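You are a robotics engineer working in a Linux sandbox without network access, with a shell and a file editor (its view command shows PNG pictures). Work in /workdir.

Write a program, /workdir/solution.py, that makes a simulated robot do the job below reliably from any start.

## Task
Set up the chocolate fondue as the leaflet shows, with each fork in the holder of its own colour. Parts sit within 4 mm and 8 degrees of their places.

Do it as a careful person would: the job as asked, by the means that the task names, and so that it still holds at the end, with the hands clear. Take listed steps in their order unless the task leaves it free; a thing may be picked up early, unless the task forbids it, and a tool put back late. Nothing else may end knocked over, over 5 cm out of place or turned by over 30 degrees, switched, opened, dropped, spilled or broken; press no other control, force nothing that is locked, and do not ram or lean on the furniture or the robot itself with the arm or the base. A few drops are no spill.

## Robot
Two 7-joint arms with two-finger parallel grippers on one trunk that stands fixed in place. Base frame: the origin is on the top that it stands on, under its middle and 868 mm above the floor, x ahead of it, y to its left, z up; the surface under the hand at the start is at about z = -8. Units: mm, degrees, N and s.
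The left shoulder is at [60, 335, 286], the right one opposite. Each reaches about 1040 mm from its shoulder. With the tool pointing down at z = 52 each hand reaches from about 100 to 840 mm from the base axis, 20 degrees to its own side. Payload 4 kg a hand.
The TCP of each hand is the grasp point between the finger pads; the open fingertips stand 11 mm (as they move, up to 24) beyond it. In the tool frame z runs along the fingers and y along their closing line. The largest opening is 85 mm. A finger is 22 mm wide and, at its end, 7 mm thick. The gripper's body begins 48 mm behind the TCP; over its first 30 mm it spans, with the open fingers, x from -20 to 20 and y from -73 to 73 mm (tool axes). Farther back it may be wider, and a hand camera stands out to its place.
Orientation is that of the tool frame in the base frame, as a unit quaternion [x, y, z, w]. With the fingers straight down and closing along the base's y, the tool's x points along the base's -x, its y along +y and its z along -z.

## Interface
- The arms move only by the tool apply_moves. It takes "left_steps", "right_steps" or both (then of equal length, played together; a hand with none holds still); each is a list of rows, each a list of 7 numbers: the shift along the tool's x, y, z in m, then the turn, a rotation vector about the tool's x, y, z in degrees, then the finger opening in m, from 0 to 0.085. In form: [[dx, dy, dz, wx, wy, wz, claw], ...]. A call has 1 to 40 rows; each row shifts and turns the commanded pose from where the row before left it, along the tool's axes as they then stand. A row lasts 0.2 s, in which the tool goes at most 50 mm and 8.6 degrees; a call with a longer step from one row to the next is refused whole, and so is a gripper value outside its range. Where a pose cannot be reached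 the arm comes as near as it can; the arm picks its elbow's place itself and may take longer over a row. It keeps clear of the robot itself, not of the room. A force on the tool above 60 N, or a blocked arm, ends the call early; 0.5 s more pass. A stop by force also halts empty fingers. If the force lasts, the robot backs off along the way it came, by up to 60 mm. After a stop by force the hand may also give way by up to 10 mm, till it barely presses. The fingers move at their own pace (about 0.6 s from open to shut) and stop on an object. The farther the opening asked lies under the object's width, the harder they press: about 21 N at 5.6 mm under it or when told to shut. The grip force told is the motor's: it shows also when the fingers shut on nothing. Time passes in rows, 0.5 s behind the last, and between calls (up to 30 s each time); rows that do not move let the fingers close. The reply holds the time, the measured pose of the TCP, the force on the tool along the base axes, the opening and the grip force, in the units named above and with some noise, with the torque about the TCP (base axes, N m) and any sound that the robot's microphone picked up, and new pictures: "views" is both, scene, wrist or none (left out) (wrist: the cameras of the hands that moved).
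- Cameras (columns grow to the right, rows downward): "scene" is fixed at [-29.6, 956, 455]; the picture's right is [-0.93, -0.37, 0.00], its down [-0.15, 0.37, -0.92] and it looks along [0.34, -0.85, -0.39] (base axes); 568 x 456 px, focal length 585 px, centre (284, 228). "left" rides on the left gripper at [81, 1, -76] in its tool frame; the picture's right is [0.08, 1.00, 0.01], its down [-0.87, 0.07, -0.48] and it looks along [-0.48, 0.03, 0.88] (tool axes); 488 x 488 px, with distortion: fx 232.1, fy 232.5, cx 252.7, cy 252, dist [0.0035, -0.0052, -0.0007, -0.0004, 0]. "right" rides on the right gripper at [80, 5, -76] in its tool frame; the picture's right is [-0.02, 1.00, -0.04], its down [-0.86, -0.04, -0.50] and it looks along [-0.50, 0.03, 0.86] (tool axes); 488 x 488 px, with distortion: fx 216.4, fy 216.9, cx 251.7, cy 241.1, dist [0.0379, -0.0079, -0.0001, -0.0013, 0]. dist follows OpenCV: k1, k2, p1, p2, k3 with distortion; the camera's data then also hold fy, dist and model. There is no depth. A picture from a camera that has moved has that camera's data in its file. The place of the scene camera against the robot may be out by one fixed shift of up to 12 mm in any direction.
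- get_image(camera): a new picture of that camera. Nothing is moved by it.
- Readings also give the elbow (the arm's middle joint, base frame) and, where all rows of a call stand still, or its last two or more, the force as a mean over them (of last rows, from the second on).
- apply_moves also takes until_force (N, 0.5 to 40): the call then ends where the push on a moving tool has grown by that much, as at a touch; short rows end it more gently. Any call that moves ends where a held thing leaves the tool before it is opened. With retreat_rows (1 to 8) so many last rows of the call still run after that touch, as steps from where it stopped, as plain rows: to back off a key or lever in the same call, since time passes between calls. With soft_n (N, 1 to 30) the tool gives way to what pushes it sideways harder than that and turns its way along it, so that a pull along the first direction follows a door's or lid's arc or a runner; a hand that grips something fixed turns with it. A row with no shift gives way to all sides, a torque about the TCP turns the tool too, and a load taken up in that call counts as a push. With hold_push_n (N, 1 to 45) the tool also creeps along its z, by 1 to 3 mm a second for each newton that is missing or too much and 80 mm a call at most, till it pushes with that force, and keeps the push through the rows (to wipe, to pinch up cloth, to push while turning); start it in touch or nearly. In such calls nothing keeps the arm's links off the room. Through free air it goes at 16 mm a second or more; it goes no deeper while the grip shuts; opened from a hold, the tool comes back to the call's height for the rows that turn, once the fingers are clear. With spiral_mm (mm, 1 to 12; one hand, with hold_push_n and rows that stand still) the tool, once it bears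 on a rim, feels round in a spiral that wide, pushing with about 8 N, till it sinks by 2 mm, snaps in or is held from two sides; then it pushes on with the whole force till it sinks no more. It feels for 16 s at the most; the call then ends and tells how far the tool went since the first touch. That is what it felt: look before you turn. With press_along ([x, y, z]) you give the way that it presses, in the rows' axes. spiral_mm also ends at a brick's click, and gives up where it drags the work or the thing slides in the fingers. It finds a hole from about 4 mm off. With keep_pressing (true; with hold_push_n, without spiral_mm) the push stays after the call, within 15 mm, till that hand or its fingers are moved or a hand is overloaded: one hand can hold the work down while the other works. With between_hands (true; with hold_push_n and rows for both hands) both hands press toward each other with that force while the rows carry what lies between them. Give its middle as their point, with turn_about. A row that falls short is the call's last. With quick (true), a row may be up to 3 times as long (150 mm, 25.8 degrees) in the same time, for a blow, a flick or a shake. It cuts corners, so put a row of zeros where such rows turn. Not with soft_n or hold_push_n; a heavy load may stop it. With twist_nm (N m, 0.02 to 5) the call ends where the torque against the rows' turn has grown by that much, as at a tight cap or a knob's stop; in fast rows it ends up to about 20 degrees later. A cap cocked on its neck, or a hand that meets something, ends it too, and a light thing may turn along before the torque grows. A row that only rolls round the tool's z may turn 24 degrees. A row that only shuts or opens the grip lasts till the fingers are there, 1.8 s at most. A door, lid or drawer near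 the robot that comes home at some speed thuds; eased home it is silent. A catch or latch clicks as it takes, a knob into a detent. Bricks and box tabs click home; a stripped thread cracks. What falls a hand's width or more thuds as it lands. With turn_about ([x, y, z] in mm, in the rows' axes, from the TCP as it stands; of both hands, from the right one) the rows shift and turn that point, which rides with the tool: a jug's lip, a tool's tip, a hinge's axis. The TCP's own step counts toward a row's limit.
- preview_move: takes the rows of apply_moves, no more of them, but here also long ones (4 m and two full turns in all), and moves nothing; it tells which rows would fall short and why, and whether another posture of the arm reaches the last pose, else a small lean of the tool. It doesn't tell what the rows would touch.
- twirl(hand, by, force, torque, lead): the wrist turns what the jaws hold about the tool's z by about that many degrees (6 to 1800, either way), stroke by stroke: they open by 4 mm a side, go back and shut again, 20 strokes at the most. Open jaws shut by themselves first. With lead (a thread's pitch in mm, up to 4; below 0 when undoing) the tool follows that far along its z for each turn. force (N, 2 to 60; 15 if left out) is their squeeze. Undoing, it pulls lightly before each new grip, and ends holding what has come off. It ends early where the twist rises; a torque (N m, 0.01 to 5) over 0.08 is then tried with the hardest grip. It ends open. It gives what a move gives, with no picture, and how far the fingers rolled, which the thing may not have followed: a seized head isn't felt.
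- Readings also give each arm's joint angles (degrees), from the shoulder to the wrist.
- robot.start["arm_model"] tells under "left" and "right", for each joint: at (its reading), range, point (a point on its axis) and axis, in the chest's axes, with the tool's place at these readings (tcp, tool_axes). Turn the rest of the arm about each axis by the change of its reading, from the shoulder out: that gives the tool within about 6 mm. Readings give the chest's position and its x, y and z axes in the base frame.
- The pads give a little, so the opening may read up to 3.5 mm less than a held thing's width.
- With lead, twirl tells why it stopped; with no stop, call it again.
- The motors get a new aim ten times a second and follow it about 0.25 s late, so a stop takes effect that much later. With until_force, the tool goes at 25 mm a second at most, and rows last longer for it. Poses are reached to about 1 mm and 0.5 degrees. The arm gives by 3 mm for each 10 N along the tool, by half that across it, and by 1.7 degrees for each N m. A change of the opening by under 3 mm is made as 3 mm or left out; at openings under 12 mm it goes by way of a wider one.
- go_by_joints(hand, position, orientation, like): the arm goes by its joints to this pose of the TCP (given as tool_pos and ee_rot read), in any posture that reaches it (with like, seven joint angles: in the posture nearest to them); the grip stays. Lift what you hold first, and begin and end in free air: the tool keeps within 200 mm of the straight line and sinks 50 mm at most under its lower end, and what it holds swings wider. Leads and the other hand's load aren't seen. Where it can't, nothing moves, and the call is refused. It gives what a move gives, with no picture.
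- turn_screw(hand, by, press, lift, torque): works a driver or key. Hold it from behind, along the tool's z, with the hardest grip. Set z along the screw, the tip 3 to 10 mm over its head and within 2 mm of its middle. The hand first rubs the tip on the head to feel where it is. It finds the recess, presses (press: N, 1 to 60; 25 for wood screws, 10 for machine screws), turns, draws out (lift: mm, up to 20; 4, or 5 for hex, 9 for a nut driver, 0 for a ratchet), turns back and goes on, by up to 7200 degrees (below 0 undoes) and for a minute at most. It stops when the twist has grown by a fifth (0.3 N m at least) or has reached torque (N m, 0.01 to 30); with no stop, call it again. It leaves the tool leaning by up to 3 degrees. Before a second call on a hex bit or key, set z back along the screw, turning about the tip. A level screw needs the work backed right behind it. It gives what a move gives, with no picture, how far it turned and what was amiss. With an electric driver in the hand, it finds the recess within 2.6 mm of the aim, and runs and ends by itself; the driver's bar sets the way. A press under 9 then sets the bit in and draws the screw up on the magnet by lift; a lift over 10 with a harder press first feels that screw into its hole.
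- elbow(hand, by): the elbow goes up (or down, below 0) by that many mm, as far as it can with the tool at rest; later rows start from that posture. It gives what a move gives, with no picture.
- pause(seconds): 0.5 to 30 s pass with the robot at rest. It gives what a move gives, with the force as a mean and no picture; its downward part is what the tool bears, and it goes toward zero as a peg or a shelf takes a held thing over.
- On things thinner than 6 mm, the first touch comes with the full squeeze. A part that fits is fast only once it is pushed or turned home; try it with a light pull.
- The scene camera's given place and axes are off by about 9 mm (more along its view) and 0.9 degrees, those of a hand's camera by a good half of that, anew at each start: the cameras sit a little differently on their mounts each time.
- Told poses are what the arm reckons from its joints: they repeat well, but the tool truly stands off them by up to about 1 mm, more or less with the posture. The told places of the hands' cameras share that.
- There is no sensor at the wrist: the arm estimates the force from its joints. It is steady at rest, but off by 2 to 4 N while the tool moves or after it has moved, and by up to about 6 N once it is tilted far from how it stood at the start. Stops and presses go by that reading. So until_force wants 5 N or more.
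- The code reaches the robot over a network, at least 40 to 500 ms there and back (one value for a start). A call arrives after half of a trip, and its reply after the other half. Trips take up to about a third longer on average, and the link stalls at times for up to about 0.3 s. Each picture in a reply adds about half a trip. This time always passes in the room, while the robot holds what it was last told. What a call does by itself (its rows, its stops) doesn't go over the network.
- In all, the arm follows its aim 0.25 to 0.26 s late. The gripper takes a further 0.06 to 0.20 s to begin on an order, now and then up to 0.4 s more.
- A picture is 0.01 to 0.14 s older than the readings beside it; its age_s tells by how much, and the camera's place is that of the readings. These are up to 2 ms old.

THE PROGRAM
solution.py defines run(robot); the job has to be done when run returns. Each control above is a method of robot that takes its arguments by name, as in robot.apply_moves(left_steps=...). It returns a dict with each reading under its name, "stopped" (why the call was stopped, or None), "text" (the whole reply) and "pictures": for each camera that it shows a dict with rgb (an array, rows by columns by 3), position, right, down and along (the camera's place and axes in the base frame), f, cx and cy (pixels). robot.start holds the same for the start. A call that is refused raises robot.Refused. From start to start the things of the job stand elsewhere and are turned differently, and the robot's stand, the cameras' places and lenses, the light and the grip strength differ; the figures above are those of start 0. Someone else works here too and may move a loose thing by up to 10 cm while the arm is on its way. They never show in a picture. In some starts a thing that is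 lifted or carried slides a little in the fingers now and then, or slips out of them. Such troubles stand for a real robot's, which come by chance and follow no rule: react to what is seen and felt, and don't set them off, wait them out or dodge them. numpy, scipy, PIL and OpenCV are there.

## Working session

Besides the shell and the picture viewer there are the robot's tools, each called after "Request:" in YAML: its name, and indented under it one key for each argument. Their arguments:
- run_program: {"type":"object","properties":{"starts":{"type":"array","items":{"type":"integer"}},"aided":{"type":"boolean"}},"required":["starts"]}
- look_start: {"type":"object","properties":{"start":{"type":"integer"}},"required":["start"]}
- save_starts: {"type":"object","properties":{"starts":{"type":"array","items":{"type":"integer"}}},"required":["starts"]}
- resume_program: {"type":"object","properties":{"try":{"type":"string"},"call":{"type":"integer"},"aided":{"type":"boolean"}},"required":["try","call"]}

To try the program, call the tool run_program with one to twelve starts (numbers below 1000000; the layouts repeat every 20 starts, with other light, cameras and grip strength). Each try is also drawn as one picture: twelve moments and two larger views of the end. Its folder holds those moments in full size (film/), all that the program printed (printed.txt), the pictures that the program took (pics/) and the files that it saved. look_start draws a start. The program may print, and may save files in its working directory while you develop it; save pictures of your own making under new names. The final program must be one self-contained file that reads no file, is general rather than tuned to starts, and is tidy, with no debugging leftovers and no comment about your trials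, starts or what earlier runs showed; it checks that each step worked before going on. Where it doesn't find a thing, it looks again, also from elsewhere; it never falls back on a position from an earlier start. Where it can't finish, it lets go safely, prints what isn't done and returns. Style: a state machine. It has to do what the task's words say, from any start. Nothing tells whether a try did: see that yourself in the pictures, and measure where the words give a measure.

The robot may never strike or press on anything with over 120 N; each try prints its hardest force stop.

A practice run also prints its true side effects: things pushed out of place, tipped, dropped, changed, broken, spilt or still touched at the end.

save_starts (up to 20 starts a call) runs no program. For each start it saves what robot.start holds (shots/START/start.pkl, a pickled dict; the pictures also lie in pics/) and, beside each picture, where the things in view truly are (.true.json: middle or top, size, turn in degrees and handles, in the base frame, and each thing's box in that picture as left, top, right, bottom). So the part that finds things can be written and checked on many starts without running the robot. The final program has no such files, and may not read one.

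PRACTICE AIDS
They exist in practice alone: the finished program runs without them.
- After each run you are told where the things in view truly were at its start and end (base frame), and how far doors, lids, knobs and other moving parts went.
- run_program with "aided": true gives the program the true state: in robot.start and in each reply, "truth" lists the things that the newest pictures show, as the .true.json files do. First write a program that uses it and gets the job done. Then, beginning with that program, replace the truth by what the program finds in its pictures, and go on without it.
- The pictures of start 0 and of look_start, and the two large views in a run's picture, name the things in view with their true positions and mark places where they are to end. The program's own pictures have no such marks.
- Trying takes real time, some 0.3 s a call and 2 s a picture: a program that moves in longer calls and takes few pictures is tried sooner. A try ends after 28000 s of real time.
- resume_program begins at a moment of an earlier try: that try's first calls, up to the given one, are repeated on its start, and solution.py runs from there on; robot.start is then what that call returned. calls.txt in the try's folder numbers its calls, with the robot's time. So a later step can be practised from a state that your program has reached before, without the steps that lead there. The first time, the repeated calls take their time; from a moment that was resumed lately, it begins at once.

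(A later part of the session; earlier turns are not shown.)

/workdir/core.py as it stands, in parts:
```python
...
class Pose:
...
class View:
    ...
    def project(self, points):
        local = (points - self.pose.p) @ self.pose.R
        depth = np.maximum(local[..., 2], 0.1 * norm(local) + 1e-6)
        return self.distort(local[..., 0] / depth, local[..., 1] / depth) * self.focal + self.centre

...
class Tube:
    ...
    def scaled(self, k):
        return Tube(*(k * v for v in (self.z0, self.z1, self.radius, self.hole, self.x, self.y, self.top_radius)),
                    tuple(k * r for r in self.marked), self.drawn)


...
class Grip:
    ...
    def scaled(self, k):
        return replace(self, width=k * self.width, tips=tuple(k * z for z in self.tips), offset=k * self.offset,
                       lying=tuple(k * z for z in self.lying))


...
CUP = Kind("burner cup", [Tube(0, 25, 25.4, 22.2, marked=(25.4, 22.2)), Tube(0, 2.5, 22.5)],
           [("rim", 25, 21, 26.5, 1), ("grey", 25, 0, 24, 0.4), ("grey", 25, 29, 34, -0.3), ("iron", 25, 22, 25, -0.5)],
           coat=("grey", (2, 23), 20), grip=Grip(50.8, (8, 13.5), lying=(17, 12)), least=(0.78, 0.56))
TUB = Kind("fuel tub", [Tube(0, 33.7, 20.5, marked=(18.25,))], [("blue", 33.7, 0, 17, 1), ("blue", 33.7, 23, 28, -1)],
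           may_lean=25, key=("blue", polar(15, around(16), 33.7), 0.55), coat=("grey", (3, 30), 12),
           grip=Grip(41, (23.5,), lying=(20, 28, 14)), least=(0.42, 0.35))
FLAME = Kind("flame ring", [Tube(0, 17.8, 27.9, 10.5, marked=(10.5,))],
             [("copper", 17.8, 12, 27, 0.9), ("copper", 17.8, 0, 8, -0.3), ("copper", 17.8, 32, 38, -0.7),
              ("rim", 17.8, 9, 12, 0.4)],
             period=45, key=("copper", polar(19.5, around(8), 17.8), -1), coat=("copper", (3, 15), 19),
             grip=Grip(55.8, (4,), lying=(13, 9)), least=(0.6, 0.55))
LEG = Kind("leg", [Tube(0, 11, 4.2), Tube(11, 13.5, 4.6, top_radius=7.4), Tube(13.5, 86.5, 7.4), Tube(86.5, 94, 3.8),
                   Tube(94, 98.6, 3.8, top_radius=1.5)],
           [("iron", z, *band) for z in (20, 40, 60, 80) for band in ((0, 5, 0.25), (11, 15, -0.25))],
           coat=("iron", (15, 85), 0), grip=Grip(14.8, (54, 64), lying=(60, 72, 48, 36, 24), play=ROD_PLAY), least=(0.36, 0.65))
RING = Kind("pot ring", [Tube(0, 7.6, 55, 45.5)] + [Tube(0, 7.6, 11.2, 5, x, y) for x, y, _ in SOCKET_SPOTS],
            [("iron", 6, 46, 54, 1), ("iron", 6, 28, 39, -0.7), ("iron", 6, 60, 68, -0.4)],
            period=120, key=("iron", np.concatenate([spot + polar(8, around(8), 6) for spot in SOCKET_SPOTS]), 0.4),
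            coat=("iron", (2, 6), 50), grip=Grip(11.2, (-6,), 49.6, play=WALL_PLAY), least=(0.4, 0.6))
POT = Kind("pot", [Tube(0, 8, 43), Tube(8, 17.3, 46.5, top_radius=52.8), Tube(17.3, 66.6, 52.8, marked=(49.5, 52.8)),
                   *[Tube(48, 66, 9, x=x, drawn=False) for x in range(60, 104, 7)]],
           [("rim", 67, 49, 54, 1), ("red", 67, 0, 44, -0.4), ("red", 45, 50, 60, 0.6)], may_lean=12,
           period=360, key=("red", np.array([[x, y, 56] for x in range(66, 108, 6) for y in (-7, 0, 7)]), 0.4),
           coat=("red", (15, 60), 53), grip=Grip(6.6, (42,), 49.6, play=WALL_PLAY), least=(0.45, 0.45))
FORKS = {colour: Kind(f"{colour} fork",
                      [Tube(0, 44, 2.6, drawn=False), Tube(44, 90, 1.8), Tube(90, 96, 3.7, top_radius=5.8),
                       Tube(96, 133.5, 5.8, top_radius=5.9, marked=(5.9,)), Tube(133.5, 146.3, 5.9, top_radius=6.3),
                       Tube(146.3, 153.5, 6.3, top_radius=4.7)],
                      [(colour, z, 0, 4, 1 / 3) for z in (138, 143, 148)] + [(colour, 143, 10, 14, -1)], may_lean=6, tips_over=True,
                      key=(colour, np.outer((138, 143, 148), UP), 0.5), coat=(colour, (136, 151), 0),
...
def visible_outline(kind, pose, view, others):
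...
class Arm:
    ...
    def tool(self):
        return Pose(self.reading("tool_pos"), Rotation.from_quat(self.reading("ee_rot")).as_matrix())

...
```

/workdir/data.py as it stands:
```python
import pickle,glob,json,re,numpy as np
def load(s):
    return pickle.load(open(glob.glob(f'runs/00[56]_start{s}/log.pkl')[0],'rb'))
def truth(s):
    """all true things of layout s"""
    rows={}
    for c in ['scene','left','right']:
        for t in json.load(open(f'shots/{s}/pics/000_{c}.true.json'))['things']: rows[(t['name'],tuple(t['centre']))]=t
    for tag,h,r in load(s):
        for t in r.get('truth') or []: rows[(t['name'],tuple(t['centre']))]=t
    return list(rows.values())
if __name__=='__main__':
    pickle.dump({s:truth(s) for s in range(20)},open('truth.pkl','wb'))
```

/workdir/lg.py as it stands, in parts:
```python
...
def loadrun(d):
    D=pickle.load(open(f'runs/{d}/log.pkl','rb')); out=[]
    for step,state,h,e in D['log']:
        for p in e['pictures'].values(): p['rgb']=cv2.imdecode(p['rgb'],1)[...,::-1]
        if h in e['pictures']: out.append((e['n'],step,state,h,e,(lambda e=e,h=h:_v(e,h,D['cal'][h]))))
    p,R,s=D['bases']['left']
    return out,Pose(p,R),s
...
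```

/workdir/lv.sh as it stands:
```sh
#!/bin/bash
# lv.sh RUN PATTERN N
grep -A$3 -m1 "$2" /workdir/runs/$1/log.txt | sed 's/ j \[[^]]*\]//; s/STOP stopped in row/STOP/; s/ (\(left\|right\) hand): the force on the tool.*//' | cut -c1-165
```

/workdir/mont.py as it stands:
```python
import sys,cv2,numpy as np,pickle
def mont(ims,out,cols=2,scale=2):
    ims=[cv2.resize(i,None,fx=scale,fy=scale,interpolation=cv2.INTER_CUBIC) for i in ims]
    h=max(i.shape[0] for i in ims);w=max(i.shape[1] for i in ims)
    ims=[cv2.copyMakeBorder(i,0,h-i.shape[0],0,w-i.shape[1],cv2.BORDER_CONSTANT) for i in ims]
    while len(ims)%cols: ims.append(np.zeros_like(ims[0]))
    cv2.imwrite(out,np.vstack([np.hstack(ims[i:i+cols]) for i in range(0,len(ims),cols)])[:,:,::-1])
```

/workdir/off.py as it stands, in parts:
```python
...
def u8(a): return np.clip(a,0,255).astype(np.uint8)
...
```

Request:
run_program:
  starts: [32,35,36,38,39,33,37,23]
  aided: true

```text
start 32: the program ran to its end; ended at 1511 s after 548 calls; force stops 0; side effects: none; picture: runs/017_start32/film.png
truly, at the start (base frame, mm): burner cup middle [229.0, 210.0, 19.0], turned 32.0 degrees; fuel paste tub middle [246.0, 276.0, 22.0], turned -179.0 degrees; flame ring middle [237.0, 348.0, 15.0], turned -150.0 degrees; iron leg middle [276.0, 176.0, 53.0], turned -31.0 degrees; iron leg middle [337.0, 208.0, 53.0], turned 108.0 degrees; iron leg middle [376.0, 187.0, 53.0], turned 148.0 degrees; pot ring middle [344.0, 313.0, 21.0], turned -43.0 degrees; chocolate pot middle [390.0, -262.0, 38.0], turned -95.0 degrees; green dipping fork middle [284.0, -168.0, 78.0], turned -83.0 degrees; red dipping fork middle [290.0, -223.0, 78.0], turned -83.0 degrees; blue dipping fork middle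 [297.0, -279.0, 78.0], turned -83.0 degrees; yellow dipping fork middle [303.0, -334.0, 78.0], turned -83.0 degrees; nutcracker lever middle [643.0, 364.0, 202.0], turned to -0.0 degrees (shut 0.0, open 62.0); citrus press lever middle [620.0, 613.0, 325.0], turned to -0.0 degrees (shut 0.0, open 65.0); granite base middle [312.0, 22.0, 33.0], turned -83.0 degrees; nutcracker middle [612.0, 360.0, 32.0], turned -83.0 degrees
truly, at the end (base frame, mm): burner cup middle [312.0, 23.0, 35.0], turned -41.0 degrees; fuel paste tub middle [312.0, 21.0, 43.0], turned -176.0 degrees; flame ring middle [312.0, 22.0, 56.0], turned -129.0 degrees; iron leg middle [290.0, -31.0, 70.0], turned -114.0 degrees; iron leg middle [278.0, 68.0, 70.0], turned 70.0 degrees; iron leg middle [369.0, 29.0, 70.0], turned 170.0 degrees; pot ring middle [320.0, 24.0, 108.0], turned -83.0 degrees; chocolate pot middle [316.0, -3.0, 130.0], turned -82.0 degrees; green dipping fork middle [309.0, -90.0, 29.0], turned -17.0 degrees; red dipping fork middle [334.0, 129.0, 95.0], turned -89.0 degrees; blue dipping fork middle [297.0, -278.0, 78.0], turned -83.0 degrees; yellow dipping fork middle [262.0, 119.0, 95.0], turned 119.0 degrees; juice glass middle [209.0, 624.0, 36.0], turned 97.0 degrees; orange half middle [315.0, 707.0, 26.0], turned 97.0 degrees; raclette pan middle [296.0, 837.0, 6.0], turned 7.0 degrees
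truly, parts that move: nutcracker lever turns from 0 (shut) to 62 (open) degrees: -0 at the start, -0 to -0 on the way, -0 at the end; citrus press lever turns from 0 (shut) to 65 (open) degrees: -0 at the start, -0 to -0 on the way, -0 at the end; nut mill crank turns from 0 (shut) to 360 (open) degrees: 0 at the start, 0 to 0 on the way, 0 at the end; oat flaker crank turns from 0 (shut) to 360 (open) degrees: 0 at the start, 0 to 0 on the way, 0 at the end
burner cup: test drop
green fork: test drop
green fork: neither hand can get at it
green fork: neither hand can get at it
green fork: neither hand can get at it
green fork: neither hand can get at it
green fork: neither hand can get at it
green fork: neither hand can get at it
green fork: neither hand can get at it
green fork: neither hand can get at it
Not done: green fork, blue fork

start 35: the program ran to its end; ended at 920 s after 428 calls; force stops 0; side effects: none; picture: runs/017_start35/film.png
truly, at the start (base frame, mm): burner cup middle [203.0, 257.0, 17.0], turned -64.0 degrees; fuel paste tub middle [206.0, 338.0, 20.0], turned -8.0 degrees; flame ring middle [201.0, 467.0, 13.0], turned -36.0 degrees; iron leg middle [281.0, 227.0, 51.0], turned 41.0 degrees; iron leg middle [313.0, 244.0, 51.0], turned 143.0 degrees; iron leg middle [405.0, 239.0, 51.0], turned -124.0 degrees; pot ring middle [324.0, 385.0, 19.0], turned 83.0 degrees; chocolate pot middle [424.0, -264.0, 36.0], turned 79.0 degrees; green dipping fork middle [256.0, -109.0, 77.0], turned -85.0 degrees; red dipping fork middle [261.0, -165.0, 77.0], turned -85.0 degrees; blue dipping fork middle [266.0, -221.0, 77.0], turned -85.0 degrees; yellow dipping fork middle [271.0, -276.0, 77.0], turned -85.0 degrees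; citrus press lever middle [616.0, 664.0, 335.0], turned to -0.0 degrees (shut 0.0, open 65.0); nutcracker lever middle [628.0, 414.0, 191.0], turned to -0.0 degrees (shut 0.0, open 62.0); orange half middle [326.0, 603.0, 24.0], turned 95.0 degrees; leaflet middle [561.0, 114.0, 126.0], turned -87.0 degrees
truly, at the end (base frame, mm): iron leg middle [256.0, 129.0, 68.0], turned 47.0 degrees; iron leg middle [265.0, 29.0, 68.0], turned 152.0 degrees; pot ring middle [285.0, 88.0, 107.0], turned 36.0 degrees; chocolate pot middle [293.0, 55.0, 129.0], turned -84.0 degrees; green dipping fork middle [263.0, -29.0, 94.0], turned -138.0 degrees; red dipping fork middle [316.0, 191.0, 94.0], turned -152.0 degrees; blue dipping fork middle [337.0, -16.0, 94.0], turned -108.0 degrees; yellow dipping fork middle [241.0, 180.0, 94.0], turned -21.0 degrees; juice glass middle [202.0, 686.0, 37.0], turned 95.0 degrees; orange half middle [310.0, 770.0, 24.0], turned 95.0 degrees; raclette pan middle [100.0, 879.0, 4.0], turned 5.0 degrees; raclette pan middle [198.0, 888.0, 4.0], turned 5.0 degrees; orange half middle [318.0, 686.0, 24.0], turned 95.0 degrees; juice glass middle [195.0, 582.0, 37.0], turned 107.0 degrees
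truly, parts that move: citrus press lever turns from 0 (shut) to 65 (open) degrees: -0 at the start, -0 to -0 on the way, -0 at the end; nutcracker lever turns from 0 (shut) to 62 (open) degrees: -0 at the start, -0 to -0 on the way, -0 at the end; oat flaker crank turns from 0 (shut) to 360 (open) degrees: 0 at the start, 0 to 0 on the way, 0 at the end
burner cup: stopped in row 9 (right hand): the held thing left the tool; the commanded pose is now the measure
burner cup: it slipped out of the fingers
leg 2: test drop
pot ring: test drop
The fondue is set up.

start 36: the program ran to its end; ended at 1704 s after 676 calls; force stops 0; side effects: none; picture: runs/017_start36/film.png
truly, at the start (base frame, mm): burner cup middle [267.0, 338.0, 19.0], turned -81.0 degrees; fuel paste tub middle [258.0, 454.0, 23.0], turned -176.0 degrees; flame ring middle [323.0, 432.0, 16.0], turned -33.0 degrees; iron leg middle [289.0, 209.0, 55.0], turned 61.0 degrees; iron leg middle [353.0, 198.0, 55.0], turned 106.0 degrees; iron leg middle [417.0, 229.0, 55.0], turned -142.0 degrees; pot ring middle [382.0, 332.0, 22.0], turned -41.0 degrees; chocolate pot middle [452.0, -314.0, 40.0], turned 12.0 degrees; green dipping fork middle [255.0, -153.0, 82.0], turned -90.0 degrees; red dipping fork middle [255.0, -211.0, 82.0], turned -90.0 degrees; blue dipping fork middle [255.0, -269.0, 82.0], turned -90.0 degrees; yellow dipping fork middle [254.0, -327.0, 82.0], turned -90.0 degrees; citrus press lever middle [690.0, 589.0, 331.0], turned to -0.0 degrees (shut 0.0, open 65.0); nutcracker lever middle [680.0, 339.0, 200.0], turned to -0.0 degrees (shut 0.0, open 62.0); granite base middle [309.0, 41.0, 35.0], turned -90.0 degrees; leaflet middle [581.0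, 41.0, 128.0], turned -89.0 degrees
truly, at the end (base frame, mm): burner cup middle [309.0, 41.0, 37.0], turned -127.0 degrees; fuel paste tub middle [310.0, 41.0, 45.0], turned 93.0 degrees; flame ring middle [309.0, 40.0, 59.0], turned -136.0 degrees; iron leg middle [279.0, -11.0, 73.0], turned -29.0 degrees; iron leg middle [369.0, 41.0, 73.0], turned 31.0 degrees; iron leg middle [279.0, 93.0, 73.0], turned -172.0 degrees; pot ring middle [306.0, 49.0, 114.0], turned 30.0 degrees; chocolate pot middle [309.0, 16.0, 136.0], turned -91.0 degrees; green dipping fork middle [270.0, -65.0, 100.0], turned 180.0 degrees; red dipping fork middle [349.0, 149.0, 99.0], turned -58.0 degrees; blue dipping fork middle [331.0, -87.0, 27.0], turned 48.0 degrees; yellow dipping fork middle [273.0, 152.0, 100.0], turned -77.0 degrees
truly, parts that move: citrus press lever turns from 0 (shut) to 65 (open) degrees: -0 at the start, -0 to -0 on the way, -0 at the end; nutcracker lever turns from 0 (shut) to 62 (open) degrees: -0 at the start, -0 to -0 on the way, -0 at the end; oat flaker crank turns from 0 (shut) to 360 (open) degrees: 0 at the start, 0 to 0 on the way, 0 at the end
burner cup: test drop
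The burner cup may have moved.
blue fork: test drop
blue fork: the fingers shut to 0.0 mm
blue fork: the fingers shut to 0.0 mm
blue fork: the fingers shut to 0.0 mm
blue fork: the fingers shut to 0.0 mm
blue fork: the fingers shut to 0.0 mm
blue fork: the fingers shut to 0.0 mm
Not done: blue fork

start 38: the program ran to its end; ended at 925 s after 393 calls; force stops 0; side effects: none; picture: runs/017_start38/film.png
truly, at the start (base frame, mm): burner cup middle [247.0, 353.0, 20.0], turned 79.0 degrees; fuel paste tub middle [213.0, 265.0, 24.0], turned -165.0 degrees; flame ring middle [209.0, 183.0, 16.0], turned 65.0 degrees; iron leg middle [279.0, 136.0, 55.0], turned 70.0 degrees; iron leg middle [325.0, 156.0, 55.0], turned 33.0 degrees; iron leg middle [392.0, 160.0, 55.0], turned 13.0 degrees; pot ring middle [345.0, 256.0, 23.0], turned -90.0 degrees; chocolate pot middle [207.0, -487.0, 35.0], turned -173.0 degrees; green dipping fork middle [225.0, -225.0, 82.0], turned -90.0 degrees; red dipping fork middle [225.0, -282.0, 82.0], turned -90.0 degrees; blue dipping fork middle [226.0, -340.0, 82.0], turned -90.0 degrees; yellow dipping fork middle [226.0, -398.0, 82.0], turned -90.0 degrees; leaflet middle [538.0, -50.0, 128.0], turned -89.0 degrees; citrus press lever middle [652.0, 521.0, 342.0], turned to -0.0 degrees (shut 0.0, open 65.0); nutcracker lever middle [644.0, 271.0, 205.0], turned to -0.0 degrees (shut 0.0, open 62.0); nut mill crank middle [691.0, -138.0, 93.0], turned to 0.0 degrees (shut 0.0, open 360.0)
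truly, at the end (base frame, mm): iron leg middle [246.0, 19.0, 73.0], turned -20.0 degrees; iron leg middle [247.0, -84.0, 73.0], turned -77.0 degrees; pot ring middle [272.0, -24.0, 113.0], turned 31.0 degrees; chocolate pot middle [278.0, -59.0, 136.0], turned -90.0 degrees; green dipping fork middle [225.0, -225.0, 82.0], turned -90.0 degrees; red dipping fork middle [313.0, 78.0, 99.0], turned -156.0 degrees; blue dipping fork middle [226.0, -340.0, 82.0], turned -90.0 degrees; yellow dipping fork middle [227.0, -398.0, 82.0], turned -89.0 degrees; raclette pan middle [154.0, 778.0, 7.0], turned 0.0 degrees; raclette pan middle [252.0, 779.0, 7.0], turned 0.0 degrees
truly, parts that move: citrus press lever turns from 0 (shut) to 65 (open) degrees: -0 at the start, -0 to -0 on the way, -0 at the end; nutcracker lever turns from 0 (shut) to 62 (open) degrees: -0 at the start, -0 to -0 on the way, -0 at the end; nut mill crank turns from 0 (shut) to 360 (open) degrees: 0 at the start, 0 to 0 on the way, 0 at the end; oat flaker crank turns from 0 (shut) to 360 (open) degrees: 0 at the start, 0 to 0 on the way, 0 at the end
burner cup: test drop
red fork: test drop
yellow fork: the left arm did not get where it was sent
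yellow fork: the left arm did not get where it was sent
yellow fork: the left arm did not get where it was sent
yellow fork: the left arm did not get where it was sent
yellow fork: the left arm did not get where it was sent
yellow fork: the left arm did not get where it was sent
yellow fork: the left arm did not get where it was sent
yellow fork: the left arm did not get where it was sent
Not done: yellow fork, green fork, blue fork

start 39: the program ran to its end; ended at 1306 s after 553 calls; force stops 0; side effects: none; picture: runs/017_start39/film.png
truly, at the start (base frame, mm): burner cup middle [187.0, 449.0, 19.0], turned 27.0 degrees; fuel paste tub middle [186.0, 225.0, 23.0], turned -123.0 degrees; flame ring middle [282.0, 468.0, 15.0], turned 31.0 degrees; iron leg middle [244.0, 223.0, 56.0], turned -163.0 degrees; iron leg middle [291.0, 220.0, 56.0], turned -171.0 degrees; iron leg middle [390.0, 223.0, 56.0], turned 24.0 degrees; pot ring middle [299.0, 350.0, 22.0], turned 83.0 degrees; chocolate pot middle [368.0, -216.0, 40.0], turned 129.0 degrees; green dipping fork middle [245.0, -151.0, 83.0], turned -84.0 degrees; red dipping fork middle [252.0, -210.0, 83.0], turned -84.0 degrees; blue dipping fork middle [259.0, -269.0, 83.0], turned -84.0 degrees; yellow dipping fork middle [265.0, -328.0, 83.0], turned -84.0 degrees; citrus press lever middle [589.0, 641.0, 323.0], turned to -0.0 degrees (shut 0.0, open 65.0); nutcracker lever middle [608.0, 392.0, 190.0], turned to -0.0 degrees (shut 0.0, open 62.0); orange half middle [303.0, 575.0, 26.0], turned 96.0 degrees; citrus press middle [550.0, 636.0, 90.0], turned -84.0 degrees
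truly, at the end (base frame, mm): burner cup middle [277.0, 51.0, 37.0], turned 6.0 degrees; fuel paste tub middle [276.0, 51.0, 45.0], turned 149.0 degrees; flame ring middle [278.0, 48.0, 65.0], turned -88.0 degrees; iron leg middle [338.0, 59.0, 73.0], turned -141.0 degrees; iron leg middle [241.0, 101.0, 77.0], turned 108.0 degrees; iron leg middle [253.0, -5.0, 73.0], turned 31.0 degrees; pot ring middle [274.0, 44.0, 115.0], turned 157.0 degrees; chocolate pot middle [280.0, 26.0, 138.0], turned -84.0 degrees; red dipping fork middle [301.0, 165.0, 101.0], turned -44.0 degrees; juice glass middle [178.0, 654.0, 40.0], turned 96.0 degrees; orange half middle [284.0, 740.0, 26.0], turned 96.0 degrees; raclette pan middle [169.0, 856.0, 5.0], turned 6.0 degrees; raclette pan middle [266.0, 867.0, 5.0], turned 6.0 degrees; orange half middle [293.0, 657.0, 26.0], turned 96.0 degrees
truly, parts that move: citrus press lever turns from 0 (shut) to 65 (open) degrees: -0 at the start, -0 to -0 on the way, -0 at the end; nutcracker lever turns from 0 (shut) to 62 (open) degrees: -0 at the start, -0 to -0 on the way, -0 at the end; fondue fork drawer slides from 0 (shut) to 361 (open) mm: 0 at the start, 0 to 0 on the way, 0 at the end; oat flaker crank turns from 0 (shut) to 360 (open) degrees: 0 at the start, 0 to 0 on the way, 0 at the end
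The burner cup may have moved.
leg 3: test drop
leg 3: the fingers shut to 0.0 mm
leg 3: the fingers shut to 0.0 mm
leg 3: the fingers shut to 0.0 mm
yellow fork: test drop
The fondue is set up.

start 33: the program ran to its end; ended at 1883 s after 712 calls; force stops 0; side effects: none; picture: runs/017_start33/film.png
truly, at the start (base frame, mm): burner cup middle [225.0, 338.0, 20.0], turned -21.0 degrees; fuel paste tub middle [228.0, 511.0, 19.0], turned 77.0 degrees; flame ring middle [211.0, 266.0, 17.0], turned -143.0 degrees; iron leg middle [305.0, 226.0, 56.0], turned -113.0 degrees; iron leg middle [363.0, 227.0, 56.0], turned 130.0 degrees; iron leg middle [423.0, 238.0, 56.0], turned -18.0 degrees; pot ring middle [338.0, 382.0, 23.0], turned 78.0 degrees; chocolate pot middle [399.0, -252.0, 40.0], turned 113.0 degrees; green dipping fork middle [256.0, -117.0, 82.0], turned -88.0 degrees; red dipping fork middle [258.0, -175.0, 82.0], turned -88.0 degrees; blue dipping fork middle [260.0, -232.0, 82.0], turned -88.0 degrees; yellow dipping fork middle [263.0, -304.0, 82.0], turned 40.0 degrees; citrus press lever middle [656.0, 639.0, 320.0], turned to -0.0 degrees (shut 0.0, open 65.0); nutcracker lever middle [660.0, 389.0, 200.0], turned to -0.0 degrees (shut 0.0, open 62.0); orange half middle [367.0, 594.0, 27.0], turned 92.0 degrees; leaflet middle [584.0, 71.0, 129.0], turned -94.0 degrees
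truly, at the end (base frame, mm): burner cup middle [301.0, 77.0, 38.0], turned -34.0 degrees; flame ring middle [302.0, 77.0, 59.0], turned -132.0 degrees; iron leg middle [270.0, 126.0, 73.0], turned 165.0 degrees; iron leg middle [274.0, 24.0, 73.0], turned 43.0 degrees; iron leg middle [360.0, 78.0, 73.0], turned -1.0 degrees; pot ring middle [298.0, 84.0, 113.0], turned 32.0 degrees; chocolate pot middle [302.0, 51.0, 136.0], turned -89.0 degrees; green dipping fork middle [283.0, -40.0, 35.0], turned 19.0 degrees; red dipping fork middle [333.0, 185.0, 99.0], turned -161.0 degrees; blue dipping fork middle [346.0, -28.0, 99.0], turned -71.0 degrees; yellow dipping fork middle [258.0, 179.0, 99.0], turned 99.0 degrees; juice glass middle [249.0, 685.0, 38.0], turned 92.0 degrees; raclette pan middle [158.0, 883.0, 7.0], turned 2.0 degrees; raclette pan middle [256.0, 886.0, 7.0], turned 2.0 degrees
truly, parts that move: citrus press lever turns from 0 (shut) to 65 (open) degrees: -0 at the start, -0 to -0 on the way, -0 at the end; nutcracker lever turns from 0 (shut) to 62 (open) degrees: -0 at the start, -0 to -0 on the way, -0 at the end; oat flaker crank turns from 0 (shut) to 360 (open) degrees: 0 at the start, 0 to 0 on the way, 0 at the end
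leg 1: test drop
green fork: test drop
green fork: the fingers shut to 0.0 mm
green fork: the fingers shut to 0.0 mm
green fork: the fingers shut to 0.0 mm
green fork: the fingers shut to 0.0 mm
green fork: the fingers shut to 0.0 mm
green fork: the fingers shut to 0.0 mm
green fork: the fingers shut to 0.0 mm
green fork: the fingers shut to 0.0 mm
Not done: green fork

start 37: the program ran to its end; ended at 1451 s after 638 calls; force stops 0; side effects: none; picture: runs/017_start37/film.png
truly, at the start (base frame, mm): burner cup middle [230.0, 455.0, 19.0], turned 154.0 degrees; fuel paste tub middle [238.0, 341.0, 23.0], turned -165.0 degrees; flame ring middle [315.0, 479.0, 16.0], turned 152.0 degrees; iron leg middle [274.0, 255.0, 55.0], turned 135.0 degrees; iron leg middle [371.0, 248.0, 55.0], turned 101.0 degrees; iron leg middle [407.0, 233.0, 55.0], turned 70.0 degrees; pot ring middle [369.0, 373.0, 22.0], turned -91.0 degrees; chocolate pot middle [407.0, -232.0, 40.0], turned -58.0 degrees; green dipping fork middle [235.0, -106.0, 82.0], turned -91.0 degrees; red dipping fork middle [234.0, -164.0, 82.0], turned -91.0 degrees; blue dipping fork middle [240.0, -232.0, 82.0], turned 1.0 degrees; yellow dipping fork middle [231.0, -280.0, 82.0], turned -91.0 degrees; orange half middle [387.0, 603.0, 26.0], turned 89.0 degrees; orange half middle [389.0, 683.0, 26.0], turned 89.0 degrees; citrus press lever middle [683.0, 628.0, 338.0], turned to -0.0 degrees (shut 0.0, open 65.0); juice glass middle [272.0, 596.0, 39.0], turned 89.0 degrees
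truly, at the end (base frame, mm): burner cup middle [292.0, 86.0, 37.0], turned 63.0 degrees; flame ring middle [293.0, 85.0, 58.0], turned 44.0 degrees; iron leg middle [263.0, 138.0, 72.0], turned -121.0 degrees; iron leg middle [262.0, 35.0, 72.0], turned 115.0 degrees; iron leg middle [352.0, 84.0, 72.0], turned -22.0 degrees; pot ring middle [287.0, 77.0, 113.0], turned 149.0 degrees; chocolate pot middle [291.0, 58.0, 136.0], turned -95.0 degrees; green dipping fork middle [252.0, -18.0, 99.0], turned -92.0 degrees; red dipping fork middle [328.0, 192.0, 99.0], turned -137.0 degrees; blue dipping fork middle [326.0, -24.0, 99.0], turned 36.0 degrees; yellow dipping fork middle [260.0, 196.0, 99.0], turned 179.0 degrees; juice glass middle [274.0, 696.0, 39.0], turned 89.0 degrees; raclette pan middle [194.0, 899.0, 6.0], turned -1.0 degrees
truly, parts that move: citrus press lever turns from 0 (shut) to 65 (open) degrees: -0 at the start, -0 to -0 on the way, -0 at the end; nutcracker lever turns from 0 (shut) to 62 (open) degrees: -0 at the start, -0 to -0 on the way, -0 at the end; oat flaker crank turns from 0 (shut) to 360 (open) degrees: 0 at the start, 0 to 0 on the way, 0 at the end; nut mill crank turns from 0 (shut) to 360 (open) degrees: 0 at the start, 0 to 0 on the way, 0 at the end
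The fuel tub may have moved.
flame ring: test drop
yellow fork: test drop
The fondue is set up.

start 23: the program ran to its end; ended at 983 s after 449 calls; force stops 0; side effects: none; picture: runs/017_start23/film.png
truly, at the start (base frame, mm): burner cup middle [209.0, 231.0, 17.0], turned -128.0 degrees; fuel paste tub middle [234.0, 310.0, 20.0], turned 6.0 degrees; flame ring middle [174.0, 390.0, 13.0], turned 96.0 degrees; iron leg middle [291.0, 194.0, 52.0], turned 72.0 degrees; iron leg middle [316.0, 217.0, 52.0], turned 25.0 degrees; iron leg middle [375.0, 201.0, 52.0], turned -176.0 degrees; pot ring middle [345.0, 306.0, 19.0], turned -97.0 degrees; chocolate pot middle [332.0, -297.0, 36.0], turned -121.0 degrees; green dipping fork middle [227.0, -159.0, 78.0], turned -88.0 degrees; red dipping fork middle [229.0, -216.0, 78.0], turned -88.0 degrees; blue dipping fork middle [232.0, -273.0, 78.0], turned -88.0 degrees; yellow dipping fork middle [234.0, -329.0, 78.0], turned -88.0 degrees; citrus press lever middle [631.0, 595.0, 338.0], turned to -0.0 degrees (shut 0.0, open 65.0); nutcracker lever middle [632.0, 345.0, 207.0], turned to -0.0 degrees (shut 0.0, open 62.0); citrus press middle [590.0, 594.0, 94.0], turned -88.0 degrees; leaflet middle [580.0, -3.0, 126.0], turned -83.0 degrees
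truly, at the end (base frame, mm): flame ring middle [272.0, 32.0, 55.0], turned 92.0 degrees; iron leg middle [331.0, 34.0, 69.0], turned -16.0 degrees; iron leg middle [241.0, 81.0, 69.0], turned -4.0 degrees; iron leg middle [244.0, -21.0, 69.0], turned 96.0 degrees; pot ring middle [267.0, 40.0, 108.0], turned 32.0 degrees; chocolate pot middle [273.0, 6.0, 131.0], turned -89.0 degrees; red dipping fork middle [309.0, 137.0, 95.0], turned -51.0 degrees; yellow dipping fork middle [233.0, 138.0, 95.0], turned -77.0 degrees; juice glass middle [218.0, 640.0, 36.0], turned 92.0 degrees; orange half middle [331.0, 713.0, 24.0], turned 92.0 degrees
truly, parts that move: citrus press lever turns from 0 (shut) to 65 (open) degrees: -0 at the start, -0 to -0 on the way, -0 at the end; nutcracker lever turns from 0 (shut) to 62 (open) degrees: -0 at the start, -0 to -0 on the way, -0 at the end; oat flaker crank turns from 0 (shut) to 360 (open) degrees: 0 at the start, 0 to 0 on the way, 0 at the end
flame ring: test drop
yellow fork: test drop
The fondue is set up.
```

```bash
cd /workdir; python3 rep.py 017; ./lv.sh 017_start36 "DROP blue" 130 | grep -v "^  #.* ap 1 p\|TRUE" | cut -c1-200 | head -70
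```

```text
017_start23 forks 3.8/3 3.6/2 3.9/3 3.3/2 | 
017_start32 forks 2.8/2 21.8/89 192.7/0 1.9/2 | 
017_start33 forks 3.2/2 17.6/108 3.0/3 3.3/2 | slide green fork/seat#458 [ 0 -2 -2] tilt9
017_start35 forks 2.9/2 2.4/2 3.8/2 2.6/1 | SLIP burner cup/carry#79 z191; slide flame ring/carry#156 [-3  0  2] tilt5; slide leg 2/lift#196 [-1  1 20] tilt1
017_start36 forks 0.5/0 2.3/2 25.5/102 2.9/2 | 
017_start37 forks 5.4/5 4.4/3 2.6/2 4.5/4 | slide fuel tub/carry#134 [ 0 -1  4] tilt1
017_start38 forks 3.0/2 85.6/0 200.0/0 256.8/0 | 
017_start39 forks 3.1/2 2.8/2 3.1/2 3.2/2 | slide flame ring/seat#159 [ 1  1 -4] tilt1
DROP blue fork 3 10
  #362 r ap 2 p [303.3 -169.6 221.9] a [-30.5 -10.0 0.0] F [0.2 -1.6 -0.5] gap 0.0  
PRINT blue fork: test drop
== blue fork recover t=835.8
  #363 r ap 2 p [303.4 -169.6 221.9] a [-30.5 -10.0 0.0] F [0.2 -1.6 -0.5] gap 7.9  
  #364 r ap 7 until p [303.2 -170.2 282.3] a [-30.5 -10.0 0.0] F [0.3 -1.6 -1.4] gap 7.9  
== blue fork search t=840.8
   fallen blue fork 0.87@[359 -186 14][0.54 0.84 -0.03] 0.83@[360 -186 13][0.54 0.84 -0.00] 0.75@[361 -187 19][0.51 0.86 -0.09] 0.72@[360 -186 23][0.52 0.84 -0.16]
   INSPECT blue fork mid [359.3 -185.7 14.1] lean 91
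  #377 r ap 12 p [340.7 -99.3 369.5] a [-140.0 0.3 0.0] F [0.4 -0.7 -1.1] gap 84.7  
  #378 r go 0 p [340.3 -100.2 369.9] a [-140.2 0.1 0.2] F [-0.4 -1.6 0.1] gap 84.7  
  #379 r ap 23 p [336.6 -140.7 125.9] a [-242.8 -9.8 -0.1] F [-0.5 -1.2 0.0] gap 84.7  
  #381 r ap 11 p [310.8 -175.7 114.8] a [-191.7 -9.9 0.1] F [-1.0 -1.0 0.4] gap 84.7  
  #383 r ap 20 p [361.1 -234.9 114.0] a [-89.0 -10.2 0.1] F [-0.3 -1.4 -0.7] gap 84.7  
  #385 r ap 10 p [397.7 -215.5 114.8] a [-37.5 -10.2 -0.2] F [-1.3 -1.7 -0.8] gap 84.7  
   standing blue fork 0.59 [355.5 -108.7 1.8] lean 9.0 yaw -0.2
   fallen blue fork 0.83@[360 -186 20][0.53 0.84 -0.12] 0.84@[360 -185 15][0.53 0.84 -0.08] 0.84@[360 -185 12][0.53 0.85 -0.03] 0.84@[360 -186 14][0.53 0.85 -0.03]
   INSPECTED ('[359.7 -185.5 20.1]', np.float64(96.8), '[0.53 0.84 -0.12]')
  loose blue fork [319.3 -248.8 29.1] lean 96.8 yaw 57.5
== blue fork choose t=899.8
  #387 r ap 23 p [338.6 -99.4 369.6] a [-139.5 -0.4 0.2] F [0.5 -1.9 -0.4] gap 85.1  
  #388 r go 0 p [340.0 -100.0 370.0] a [-140.1 -0.2 0.1] F [-0.8 -0.5 -0.5] gap 84.7  
  plan blue fork right [-123 37 0] held [-180 -60 0] open 36 cost 51.0 place [347.4 -68.0 23.9] lean 0.0 yaw 119.8
== blue fork approach t=916.3
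  #390 r ap 12 p [376.3 -159.8 205.6] a [-122.1 37.2 -0.3] F [-0.4 0.4 -0.6] gap 70.0  
  #392 r ap 15 until p [376.3 -159.3 73.9] a [-122.5 36.8 0.2] F [-0.1 -1.7 -0.1] gap 70.0  
== blue fork grasp t=927.9
  #394 r ap 2 p [376.4 -159.2 74.1] a [-122.5 36.7 0.0] F [-0.1 -1.7 -0.2] gap 36.1  
  #395 r ap 9 until p [376.2 -159.2 38.9] a [-122.5 36.8 0.2] F [0.0 -2.0 -0.5] gap 36.1  
  #396 r ap 2 p [377.1 -158.8 43.6] a [-122.5 36.8 0.2] F [0.1 -1.6 10.0] gap 0.0  
PRINT blue fork: the fingers shut to 0.0 mm
== blue fork recover t=933.3
  #397 r ap 2 p [377.5 -158.4 43.5] a [-122.5 36.7 0.0] F [-0.1 -0.7 1.6] gap 7.9  
  #398 r ap 7 until p [376.2 -159.0 99.2] a [-122.5 36.7 0.0] F [-0.4 -1.4 -2.3] gap 7.9  
== blue fork search t=938.6
   fallen blue fork 0.88@[362 -187 14][0.53 0.85 -0.03] 0.82@[362 -187 10][0.53 0.85 0.05] 0.82@[362 -187 16][0.54 0.84 -0.06] 0.72@[362 -187 20][0.53 0.84 -0.14]
   INSPECT blue fork mid [362.2 -187.1 14.4] lean 92
  #411 r ap 34 p [376.8 -140.0 115.8] a [-287.4 -10.0 -0.2] F [-0.5 -2.0 0.7] gap 85.1  
  #413 r ap 11 p [335.0 -146.1 118.8] a [-236.1 -9.9 0.1] F [-0.5 -0.4 -0.6] gap 85.1  
  #415 r ap 28 p [368.6 -235.6 115.1] a [-81.9 -10.2 -0.0] F [0.1 -1.4 -0.9] gap 85.1  
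  #417 r ap 10 p [405.2 -211.9 115.2] a [-30.3 -10.0 -0.1] F [0.3 -2.3 -1.5] gap 85.1  
   standing blue fork 0.61 [354.6 -113.2 6.2] lean 9.4 yaw -0.2
   fallen blue fork 0.79@[362 -186 19][0.53 0.84 -0.12] 0.81@[363 -186 14][0.53 0.84 -0.07] 0.76@[363 -185 24][0.52 0.83 -0.20] 0.75@[363 -185 28][0.51 0.82 -0.24]
   INSPECTED ('[362.4 -186.2 18.8]', np.float64(97.1), '[0.53 0.84 -0.12]')
  loose blue fork [322.5 -249.7 28.1] lean 97.1 yaw 57.7
== blue fork choose t=991.9
  #419 r ap 23 p [338.8 -99.6 369.7] a [-140.1 -0.1 0.1] F [0.7 -1.7 -1.2] gap 85.1  
  #420 r go 0 p [339.8 -99.8 370.2] a [-140.2 -0.1 -0.2] F [0.8 -1.9 -0.8] gap 85.1  
  plan blue fork right [-122 37 0] held [-180 -60 0] open 36 cost 59.1 place [347.4 -68.0 23.9] lean 0.0 yaw 119.8
== blue fork approach t=1011.8
  #422 r ap 12 p [379.5 -160.1 206.0] a [-122.1 37.1 0.4] F [0.7 -0.3 -1.3] gap 70.4  
  #424 r ap 15 until p [378.4 -160.3 70.8] a [-122.1 37.2 0.3] F [-0.6 -1.3 -0.6] gap 70.4  
== blue fork grasp t=1023.6
  #426 r ap 2 p [378.5 -160.3 71.0] a [-122.1 37.1 0.4] F [-0.6 -1.4 -0.6] gap 36.3  
  #427 r ap 8 until p [379.1 -159.8 37.0] a [-122.4 36.8 -0.1] F [-0.2 -1.1 -1.6] gap 36.3  
  #428 r ap 2 p [379.2 -159.8 37.2] a [-122.4 36.9 -0.0] F [-0.1 -1.0 -1.2] gap 11.7  
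   hold sup 0.78 n 74  d [-0.1 0.0 -0.9] rot [-0.0 0.0 -0.0] -> [322.5 -249.2 28.8] lean 97.1 yaw 57.7
== blue fork lift t=1029.8
  #430 r ap 8 p [379.2 -160.0 87.3] a [-122.4 36.8 -0.1] F [-0.9 -1.4 -1.0] gap 11.7  
   hold sup 0.85 n 74  d [-0.1 -0.2 -1.4] rot [0.0 0.0 -0.0] -> [322.3 -249.0 79.0] lean 97.0 yaw 57.7
  #432 r ap 1 until p [379.2 -160.1 87.2] a [-122.4 36.8 -0.1] F [-0.9 -1.5 -1.1] gap 11.7  
== blue fork carry t=1034.2
  #433 r ap 31 p [358.3 -85.2 191.3] a [-60.4 -60.2 -0.4] F [-1.1 -3.2 -1.1] gap 11.7  
   hold sup 0.83 n 52 SLID d [-18.2 0.0 10.3] rot [0.0 0.0 -0.0] -> [347.0 -66.3 65.9] lean 0.2 yaw 119.9
   base seen None
== blue fork seat t=1042.0
  #435 r ap 2 until p [357.8 -87.2 192.3] a [-60.4 -60.2 -0.4] F [-1.3 -1.9 -0.9] gap 11.7  
  #436 r ap 26 until p [358.7 -88.0 144.1] a [-60.8 -60.1 -0.2] F [-1.5 -1.3 -1.6] gap 11.7  
   hold sup 0.65 n 52  d [-0.0 0.1 -0.4] rot [-0.0 0.0 0.0] -> [348.1 -69.5 19.1] lean 0.1 yaw 119.4
  part rel target [-1.7 0.1 -4.8] lean 0.1 yaw -0.4
```

```bash
cd /workdir && cat lg.py; sed -n 1,60p off.py | cut -c1-220
```

```text
from off import *
def loadrun(d):
    D=pickle.load(open(f'runs/{d}/log.pkl','rb')); out=[]
    for step,state,h,e in D['log']:
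        for p in e['pictures'].values(): p['rgb']=cv2.imdecode(p['rgb'],1)[...,::-1]
        if h in e['pictures']: out.append((e['n'],step,state,h,e,(lambda e=e,h=h:_v(e,h,D['cal'][h]))))
    p,R,s=D['bases']['left']
    return out,Pose(p,R),s
def _v(e,h,c):
    v=mkview(e,h); v.adjust(*c); return v
"""offline helpers"""
from core import *
import pickle
from data import load
from mont import mont
TRUTH=pickle.load(open('truth.pkl','rb'))
def mkview(r,h): return View(r['pictures'][h],Pose(np.array(r[h+'_tool_pos'],float),Rotation.from_quat(r[h+'_ee_rot']).as_matrix()),r[h+'_finger_gap'])
def views(s,h,tags): return [mkview(r,h) for t,c,r in load(s) if c==h and t in tags]
def tr(s,name): return [t for t in TRUTH[s%20] if name in t['name']]
def u8(a): return np.clip(a,0,255).astype(np.uint8)
import os
CAL=pickle.load(open('cal.pkl','rb')) if os.path.exists('cal.pkl') else {}
def cviews(s,h,tags):
    m,own,sl,w=CAL[s,h]; V=views(s,h,tags)
    for i,v in enumerate(V): v.adjust(m+(own[i] if tags==['cal'] else 0),w)
    return V
def potc(t): return np.array(t['centre'],float)-polar(28.5*t['size'][1]/106,t['yaw'])
def draw(v,kind,pose,half=None,out=320,others=()):
    P,_=visible_outline(kind,pose,v,others); c=v.project(pose(np.array([0,0,kind.height/2])))
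    uv=v.project(P) if len(P) else c[None]
    half=half or max(np.abs(uv-c).max()*1.25,20); k=out/2/half
    M=np.array([[k,0,out/2-c[0]*k],[0,k,out/2-c[1]*k]]); im=cv2.warpAffine(u8(v.colour),M,(out,out),flags=cv2.INTER_CUBIC)
    for q in (uv-c)*k+out/2: cv2.circle(im,(int(round(q[0])),int(round(q[1]))),1,(0,255,0),-1)
    return im
BASES=pickle.load(open('base.pkl','rb'))
```

```bash
cd /workdir && ./lv.sh 017_start36 "#436 r" 50 | grep -v "^  #.* ap 1 p" | cut -c1-200 | head -32; echo ======38;  grep -n -B12 -A8 -m1 "did not get" runs/017_start38/log.txt | cut -c1-220
```

```text
  #436 r ap 26 until p [358.7 -88.0 144.1] a [-60.8 -60.1 -0.2] F [-1.5 -1.3 -1.6] gap 11.7  
     TRUE blue dipping fork [345.0, -63.0, 116.0] z [40.0, 192.0] tilt 8 yaw -95.0
   hold sup 0.65 n 52  d [-0.0 0.1 -0.4] rot [-0.0 0.0 0.0] -> [348.1 -69.5 19.1] lean 0.1 yaw 119.4
  part rel target [-1.7 0.1 -4.8] lean 0.1 yaw -0.4
== blue fork centre t=1050.1
  #438 r ap 3 until p [362.1 -84.6 145.5] a [-62.3 -60.3 -2.0] F [-1.8 -2.8 -1.2] gap 11.7  
== blue fork release t=1051.7
  #439 r ap 2 p [362.0 -84.6 145.4] a [-62.3 -60.4 -1.9] F [-1.8 -2.9 -1.1] gap 24.9  
     TEXT heard: thud
  #440 r ap 13 until p [361.1 -85.0 264.8] a [-62.3 -60.3 -2.0] F [-1.7 -3.1 -1.6] gap 24.9  
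== blue fork verify t=1058.6
  #441 r ap 2 p [361.1 -85.0 264.6] a [-62.3 -60.3 -2.0] F [-1.7 -3.1 -1.6] gap 70.4  
     TRUE blue dipping fork [397.0, -34.0, 24.0] z [5.0, 43.0] tilt 99 yaw -86.0
   base seen ('[0.12 0.63 -0.02]', -0.02)
   confirm blue fork v1 sup 0.79 n 48 d [0.1 3.0 0.1] -> [347.5 -65.0 24.0] lean 3.9 yaw 119.8 mid [347.1 -70.2 99.5]
== blue fork choose t=1061.2
==  audit t=1061.2
  #443 r ap 30 p [260.0 45.1 244.7] a [-184.6 -9.9 0.1] F [0.0 -0.9 -1.0] gap 85.1  
  #445 r ap 10 p [275.0 6.0 244.6] a [-133.5 -10.2 -0.2] F [0.1 -1.6 -1.1] gap 85.1  
  #447 r ap 10 p [315.7 -8.2 245.0] a [-81.9 -9.7 0.3] F [-0.5 -0.9 -0.6] gap 85.1  
  #449 r ap 10 p [351.3 15.8 244.1] a [-30.3 -10.1 0.1] F [0.2 -1.9 -0.6] gap 85.1  
   base seen ('[-0.13 -0.21 0.24]', -0.01)
   base seen ('[0.27 -0.11 0.11]', 0.02)
   base seen ('[0.09 0.01 0.42]', 0.01)
   base seen ('[-0.04 0.17 0.26]', -0.01)
   confirm pot v4 sup 0.94 n 512 d [0.3 0.3 -0.3] -> [309.5 41.8 101.3] lean 0.4 yaw -90.1 mid [309.3 41.9 134.1]
   confirm red fork v4 sup 0.92 n 390 d [0.6 -0.1 -0.0] -> [349.1 149.3 23.9] lean 0.5 yaw 29.8 mid [348.7 148.8 99.5]
   confirm yellow fork v4 sup 0.99 n 399 d [0.3 1.2 0.0] -> [270.2 150.8 24.0] lean 1.8 yaw 14.8 mid [272.4 151.7 99.6]
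   confirm green fork v4 sup 0.91 n 393 d [-0.0 1.6 -0.0] -> [269.7 -68.4 24.0] lean 2.4 yaw -90.2 mid [269.9 -65.3 99.5]
   confirm blue fork v4 sup 0.24 n 343 False
   INSPECT blue fork mid [347.1 -70.2 99.5] lean 4
  #451 r ap 20 p [341.0 -99.3 370.4] a [-139.8 0.1 -0.1] F [-0.1 -0.9 -0.3] gap 85.1  
======38
636-  #375 l ap 2 p [228.3 -393.9 142.7] a [-292.5 -19.4 -0.0] F [1.7 0.5 1.3] gap 12.4 j [57 66 -50 44 37 66 25]  
637-  #376 l ap 1 p [228.3 -393.9 142.7] a [-292.5 -19.4 -0.0] F [1.7 0.4 1.2] gap 12.4 j [57 66 -50 44 37 66 25]  PIC
638-     TRUE yellow dipping fork [227.0, -397.0, 82.0] z [7.0, 156.0] tilt 0 yaw -89.0
639-   hold sup 1.00 n 27  d [-0.1 -0.2 -0.7] rot [0.0 -0.0 0.0] -> [227.5 -396.6 6.9] lean 0.4 yaw 0.0
640-== yellow fork lift t=888.6
641-  #377 l ap 8 p [228.5 -394.2 192.1] a [-292.5 -19.4 -0.0] F [0.1 -0.1 2.6] gap 12.4 j [59 63 -51 39 35 72 26]  
642-  #378 l ap 1 p [228.5 -394.1 192.2] a [-292.5 -19.4 -0.0] F [0.2 -0.2 2.6] gap 12.4 j [59 63 -51 39 35 72 26]  PIC
643-     TRUE yellow dipping fork [227.0, -397.0, 131.0] z [57.0, 206.0] tilt 0 yaw -90.0
644-   hold sup 0.76 n 17  d [-0.1 -0.1 -0.8] rot [0.0 -0.0 0.0] -> [227.7 -396.8 56.5] lean 0.4 yaw 0.0
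645-== yellow fork carry t=891.7
646-  #379 l ap 27 p [227.5 -393.0 318.4] a [-292.5 -19.7 -0.0] F [-0.2 -1.6 3.6] gap 12.4 j [72 64 -48 1 34 99 36]  
647-     TEXT left hand out of reach, approached as far as the arm can: row 5 (row 5: joint 4 at its end (1 is at the shoulder); short by 10.0 mm and 0.0 degrees)
648:PRINT yellow fork: the left arm did not get where it was sent
649-== yellow fork recover t=893.7
650-  #380 l ap 5 p [227.3 -391.7 323.5] a [-292.8 -19.8 -0.5] F [1.1 0.1 1.7] gap 12.4 j [71 63 -48 3 34 99 36]  
651-     TEXT left hand out of reach, approached as far as the arm can: row 2 (row 2: joint 4 at its end (1 is at the shoulder); short by 7.0 mm and 0.0 degrees)
652-PRINT yellow fork: the left arm did not get where it was sent
653-== yellow fork recover t=894.7
654-  #381 l ap 5 p [227.0 -391.0 329.0] a [-292.6 -20.0 -0.7] F [0.2 -1.8 1.0] gap 12.4 j [72 63 -47 1 35 100 36]  
655-     TEXT left hand out of reach, approached as far as the arm can: row 2 (row 2: joint 4 at its end (1 is at the shoulder); short by 7.0 mm and 0.0 degrees)
656-PRINT yellow fork: the left arm did not get where it was sent
```

```bash
cd /workdir && cat > sh.py <<'E'
"""sh.py RUN n n n .. : pictures with the in-hand model drawn"""
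from lg import *
import sys
L,b,s=loadrun(sys.argv[1]); ims=[]
K={'burner cup':CUP,'fuel tub':TUB,'flame ring':FLAME,'leg':LEG,'pot ring':RING,'pot':POT,**{k.name:k for k in FORKS.values()}}
for n,step,state,h,e,mk in L:
    if str(n) in sys.argv[2:]:
        v=mk(); im=u8(v.colour).copy()
        if e['in_hand']:
            P,_=visible_outline(K[step.rstrip(' 123')].scaled(s),v.tool@Pose(*e['in_hand']),v,())
            for q in v.project(P): cv2.circle(im,tuple(int(round(x)) for x in q),0,(0,255,0),-1)
        cv2.putText(im,str(n),(4,18),0,.6,(255,255,0),2); ims.append(im)
mont(ims,'v/a.png',3,1)
E
python3 sh.py 017_start36 431 434 437; grep -h -A8 "verify t=" runs/01[67]*/log.txt | grep confirm | awk '{k=$2" "$3; sub(/ v1/,"",k); for(i=1;i<=NF;i++) if($i=="sup") a[k]=a[k]" "substr($(i+1),3)"/"$(i+3)} END{for(k in a) print k":"a[k]}'; grep -c preview runs/017*/log.txt
```

```text
burner cup: 92/118 93/111 89/110 86/101 83/107 80/99 79/113 98/93 95/115 91/98
yellow fork: 82/88 91/44 82/82 88/91 97/90 92/90 93/86 96/73 77/100 99/101 94/98 44/90 84/94
pot ring: 89/184 92/186 94/178 91/185 90/170 96/181 90/183 88/181 93/174 89/184
leg: 70/60 63/60 75/60 91/58 89/56 88/58 88/57 93/59 80/60 93/58 92/51 86/56 92/59 85/53 82/60 88/57 90/59 85/59 87/54 87/54 88/56 93/58 84/57 93/54 91/58 90/59 96/55 83/60 77/60 00/10
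fuel tub: 82/78 00/65 95/73 93/71 95/65 94/72 96/71 93/83 96/75 86/77
red fork: 81/95 82/90 89/92 85/96 76/97 86/92 89/94 80/101 86/101 85/93 00/86 91/94 83/95 91/98 76/95 86/94 90/90
pot: 87/193 92/190 86/191 85/199 86/187 83/188 86/180 90/189 72/184 89/187
blue fork: 86/101 84/95 91/99 91/86 97/88 95/94 79/48 77/73 89/96 83/90 79/100 93/94 90/99 93/88
green fork: 92/89 86/94 87/84 83/63 70/40 88/92 91/91 95/98 90/80 97/90
flame ring: 94/81 96/77 99/70 96/78 89/80 00/68 86/71 93/80 94/81 95/73
runs/017_start23/log.txt:0
runs/017_start32/log.txt:0
runs/017_start33/log.txt:0
runs/017_start35/log.txt:0
runs/017_start36/log.txt:0
runs/017_start37/log.txt:0
runs/017_start38/log.txt:2
runs/017_start39/log.txt:0
```

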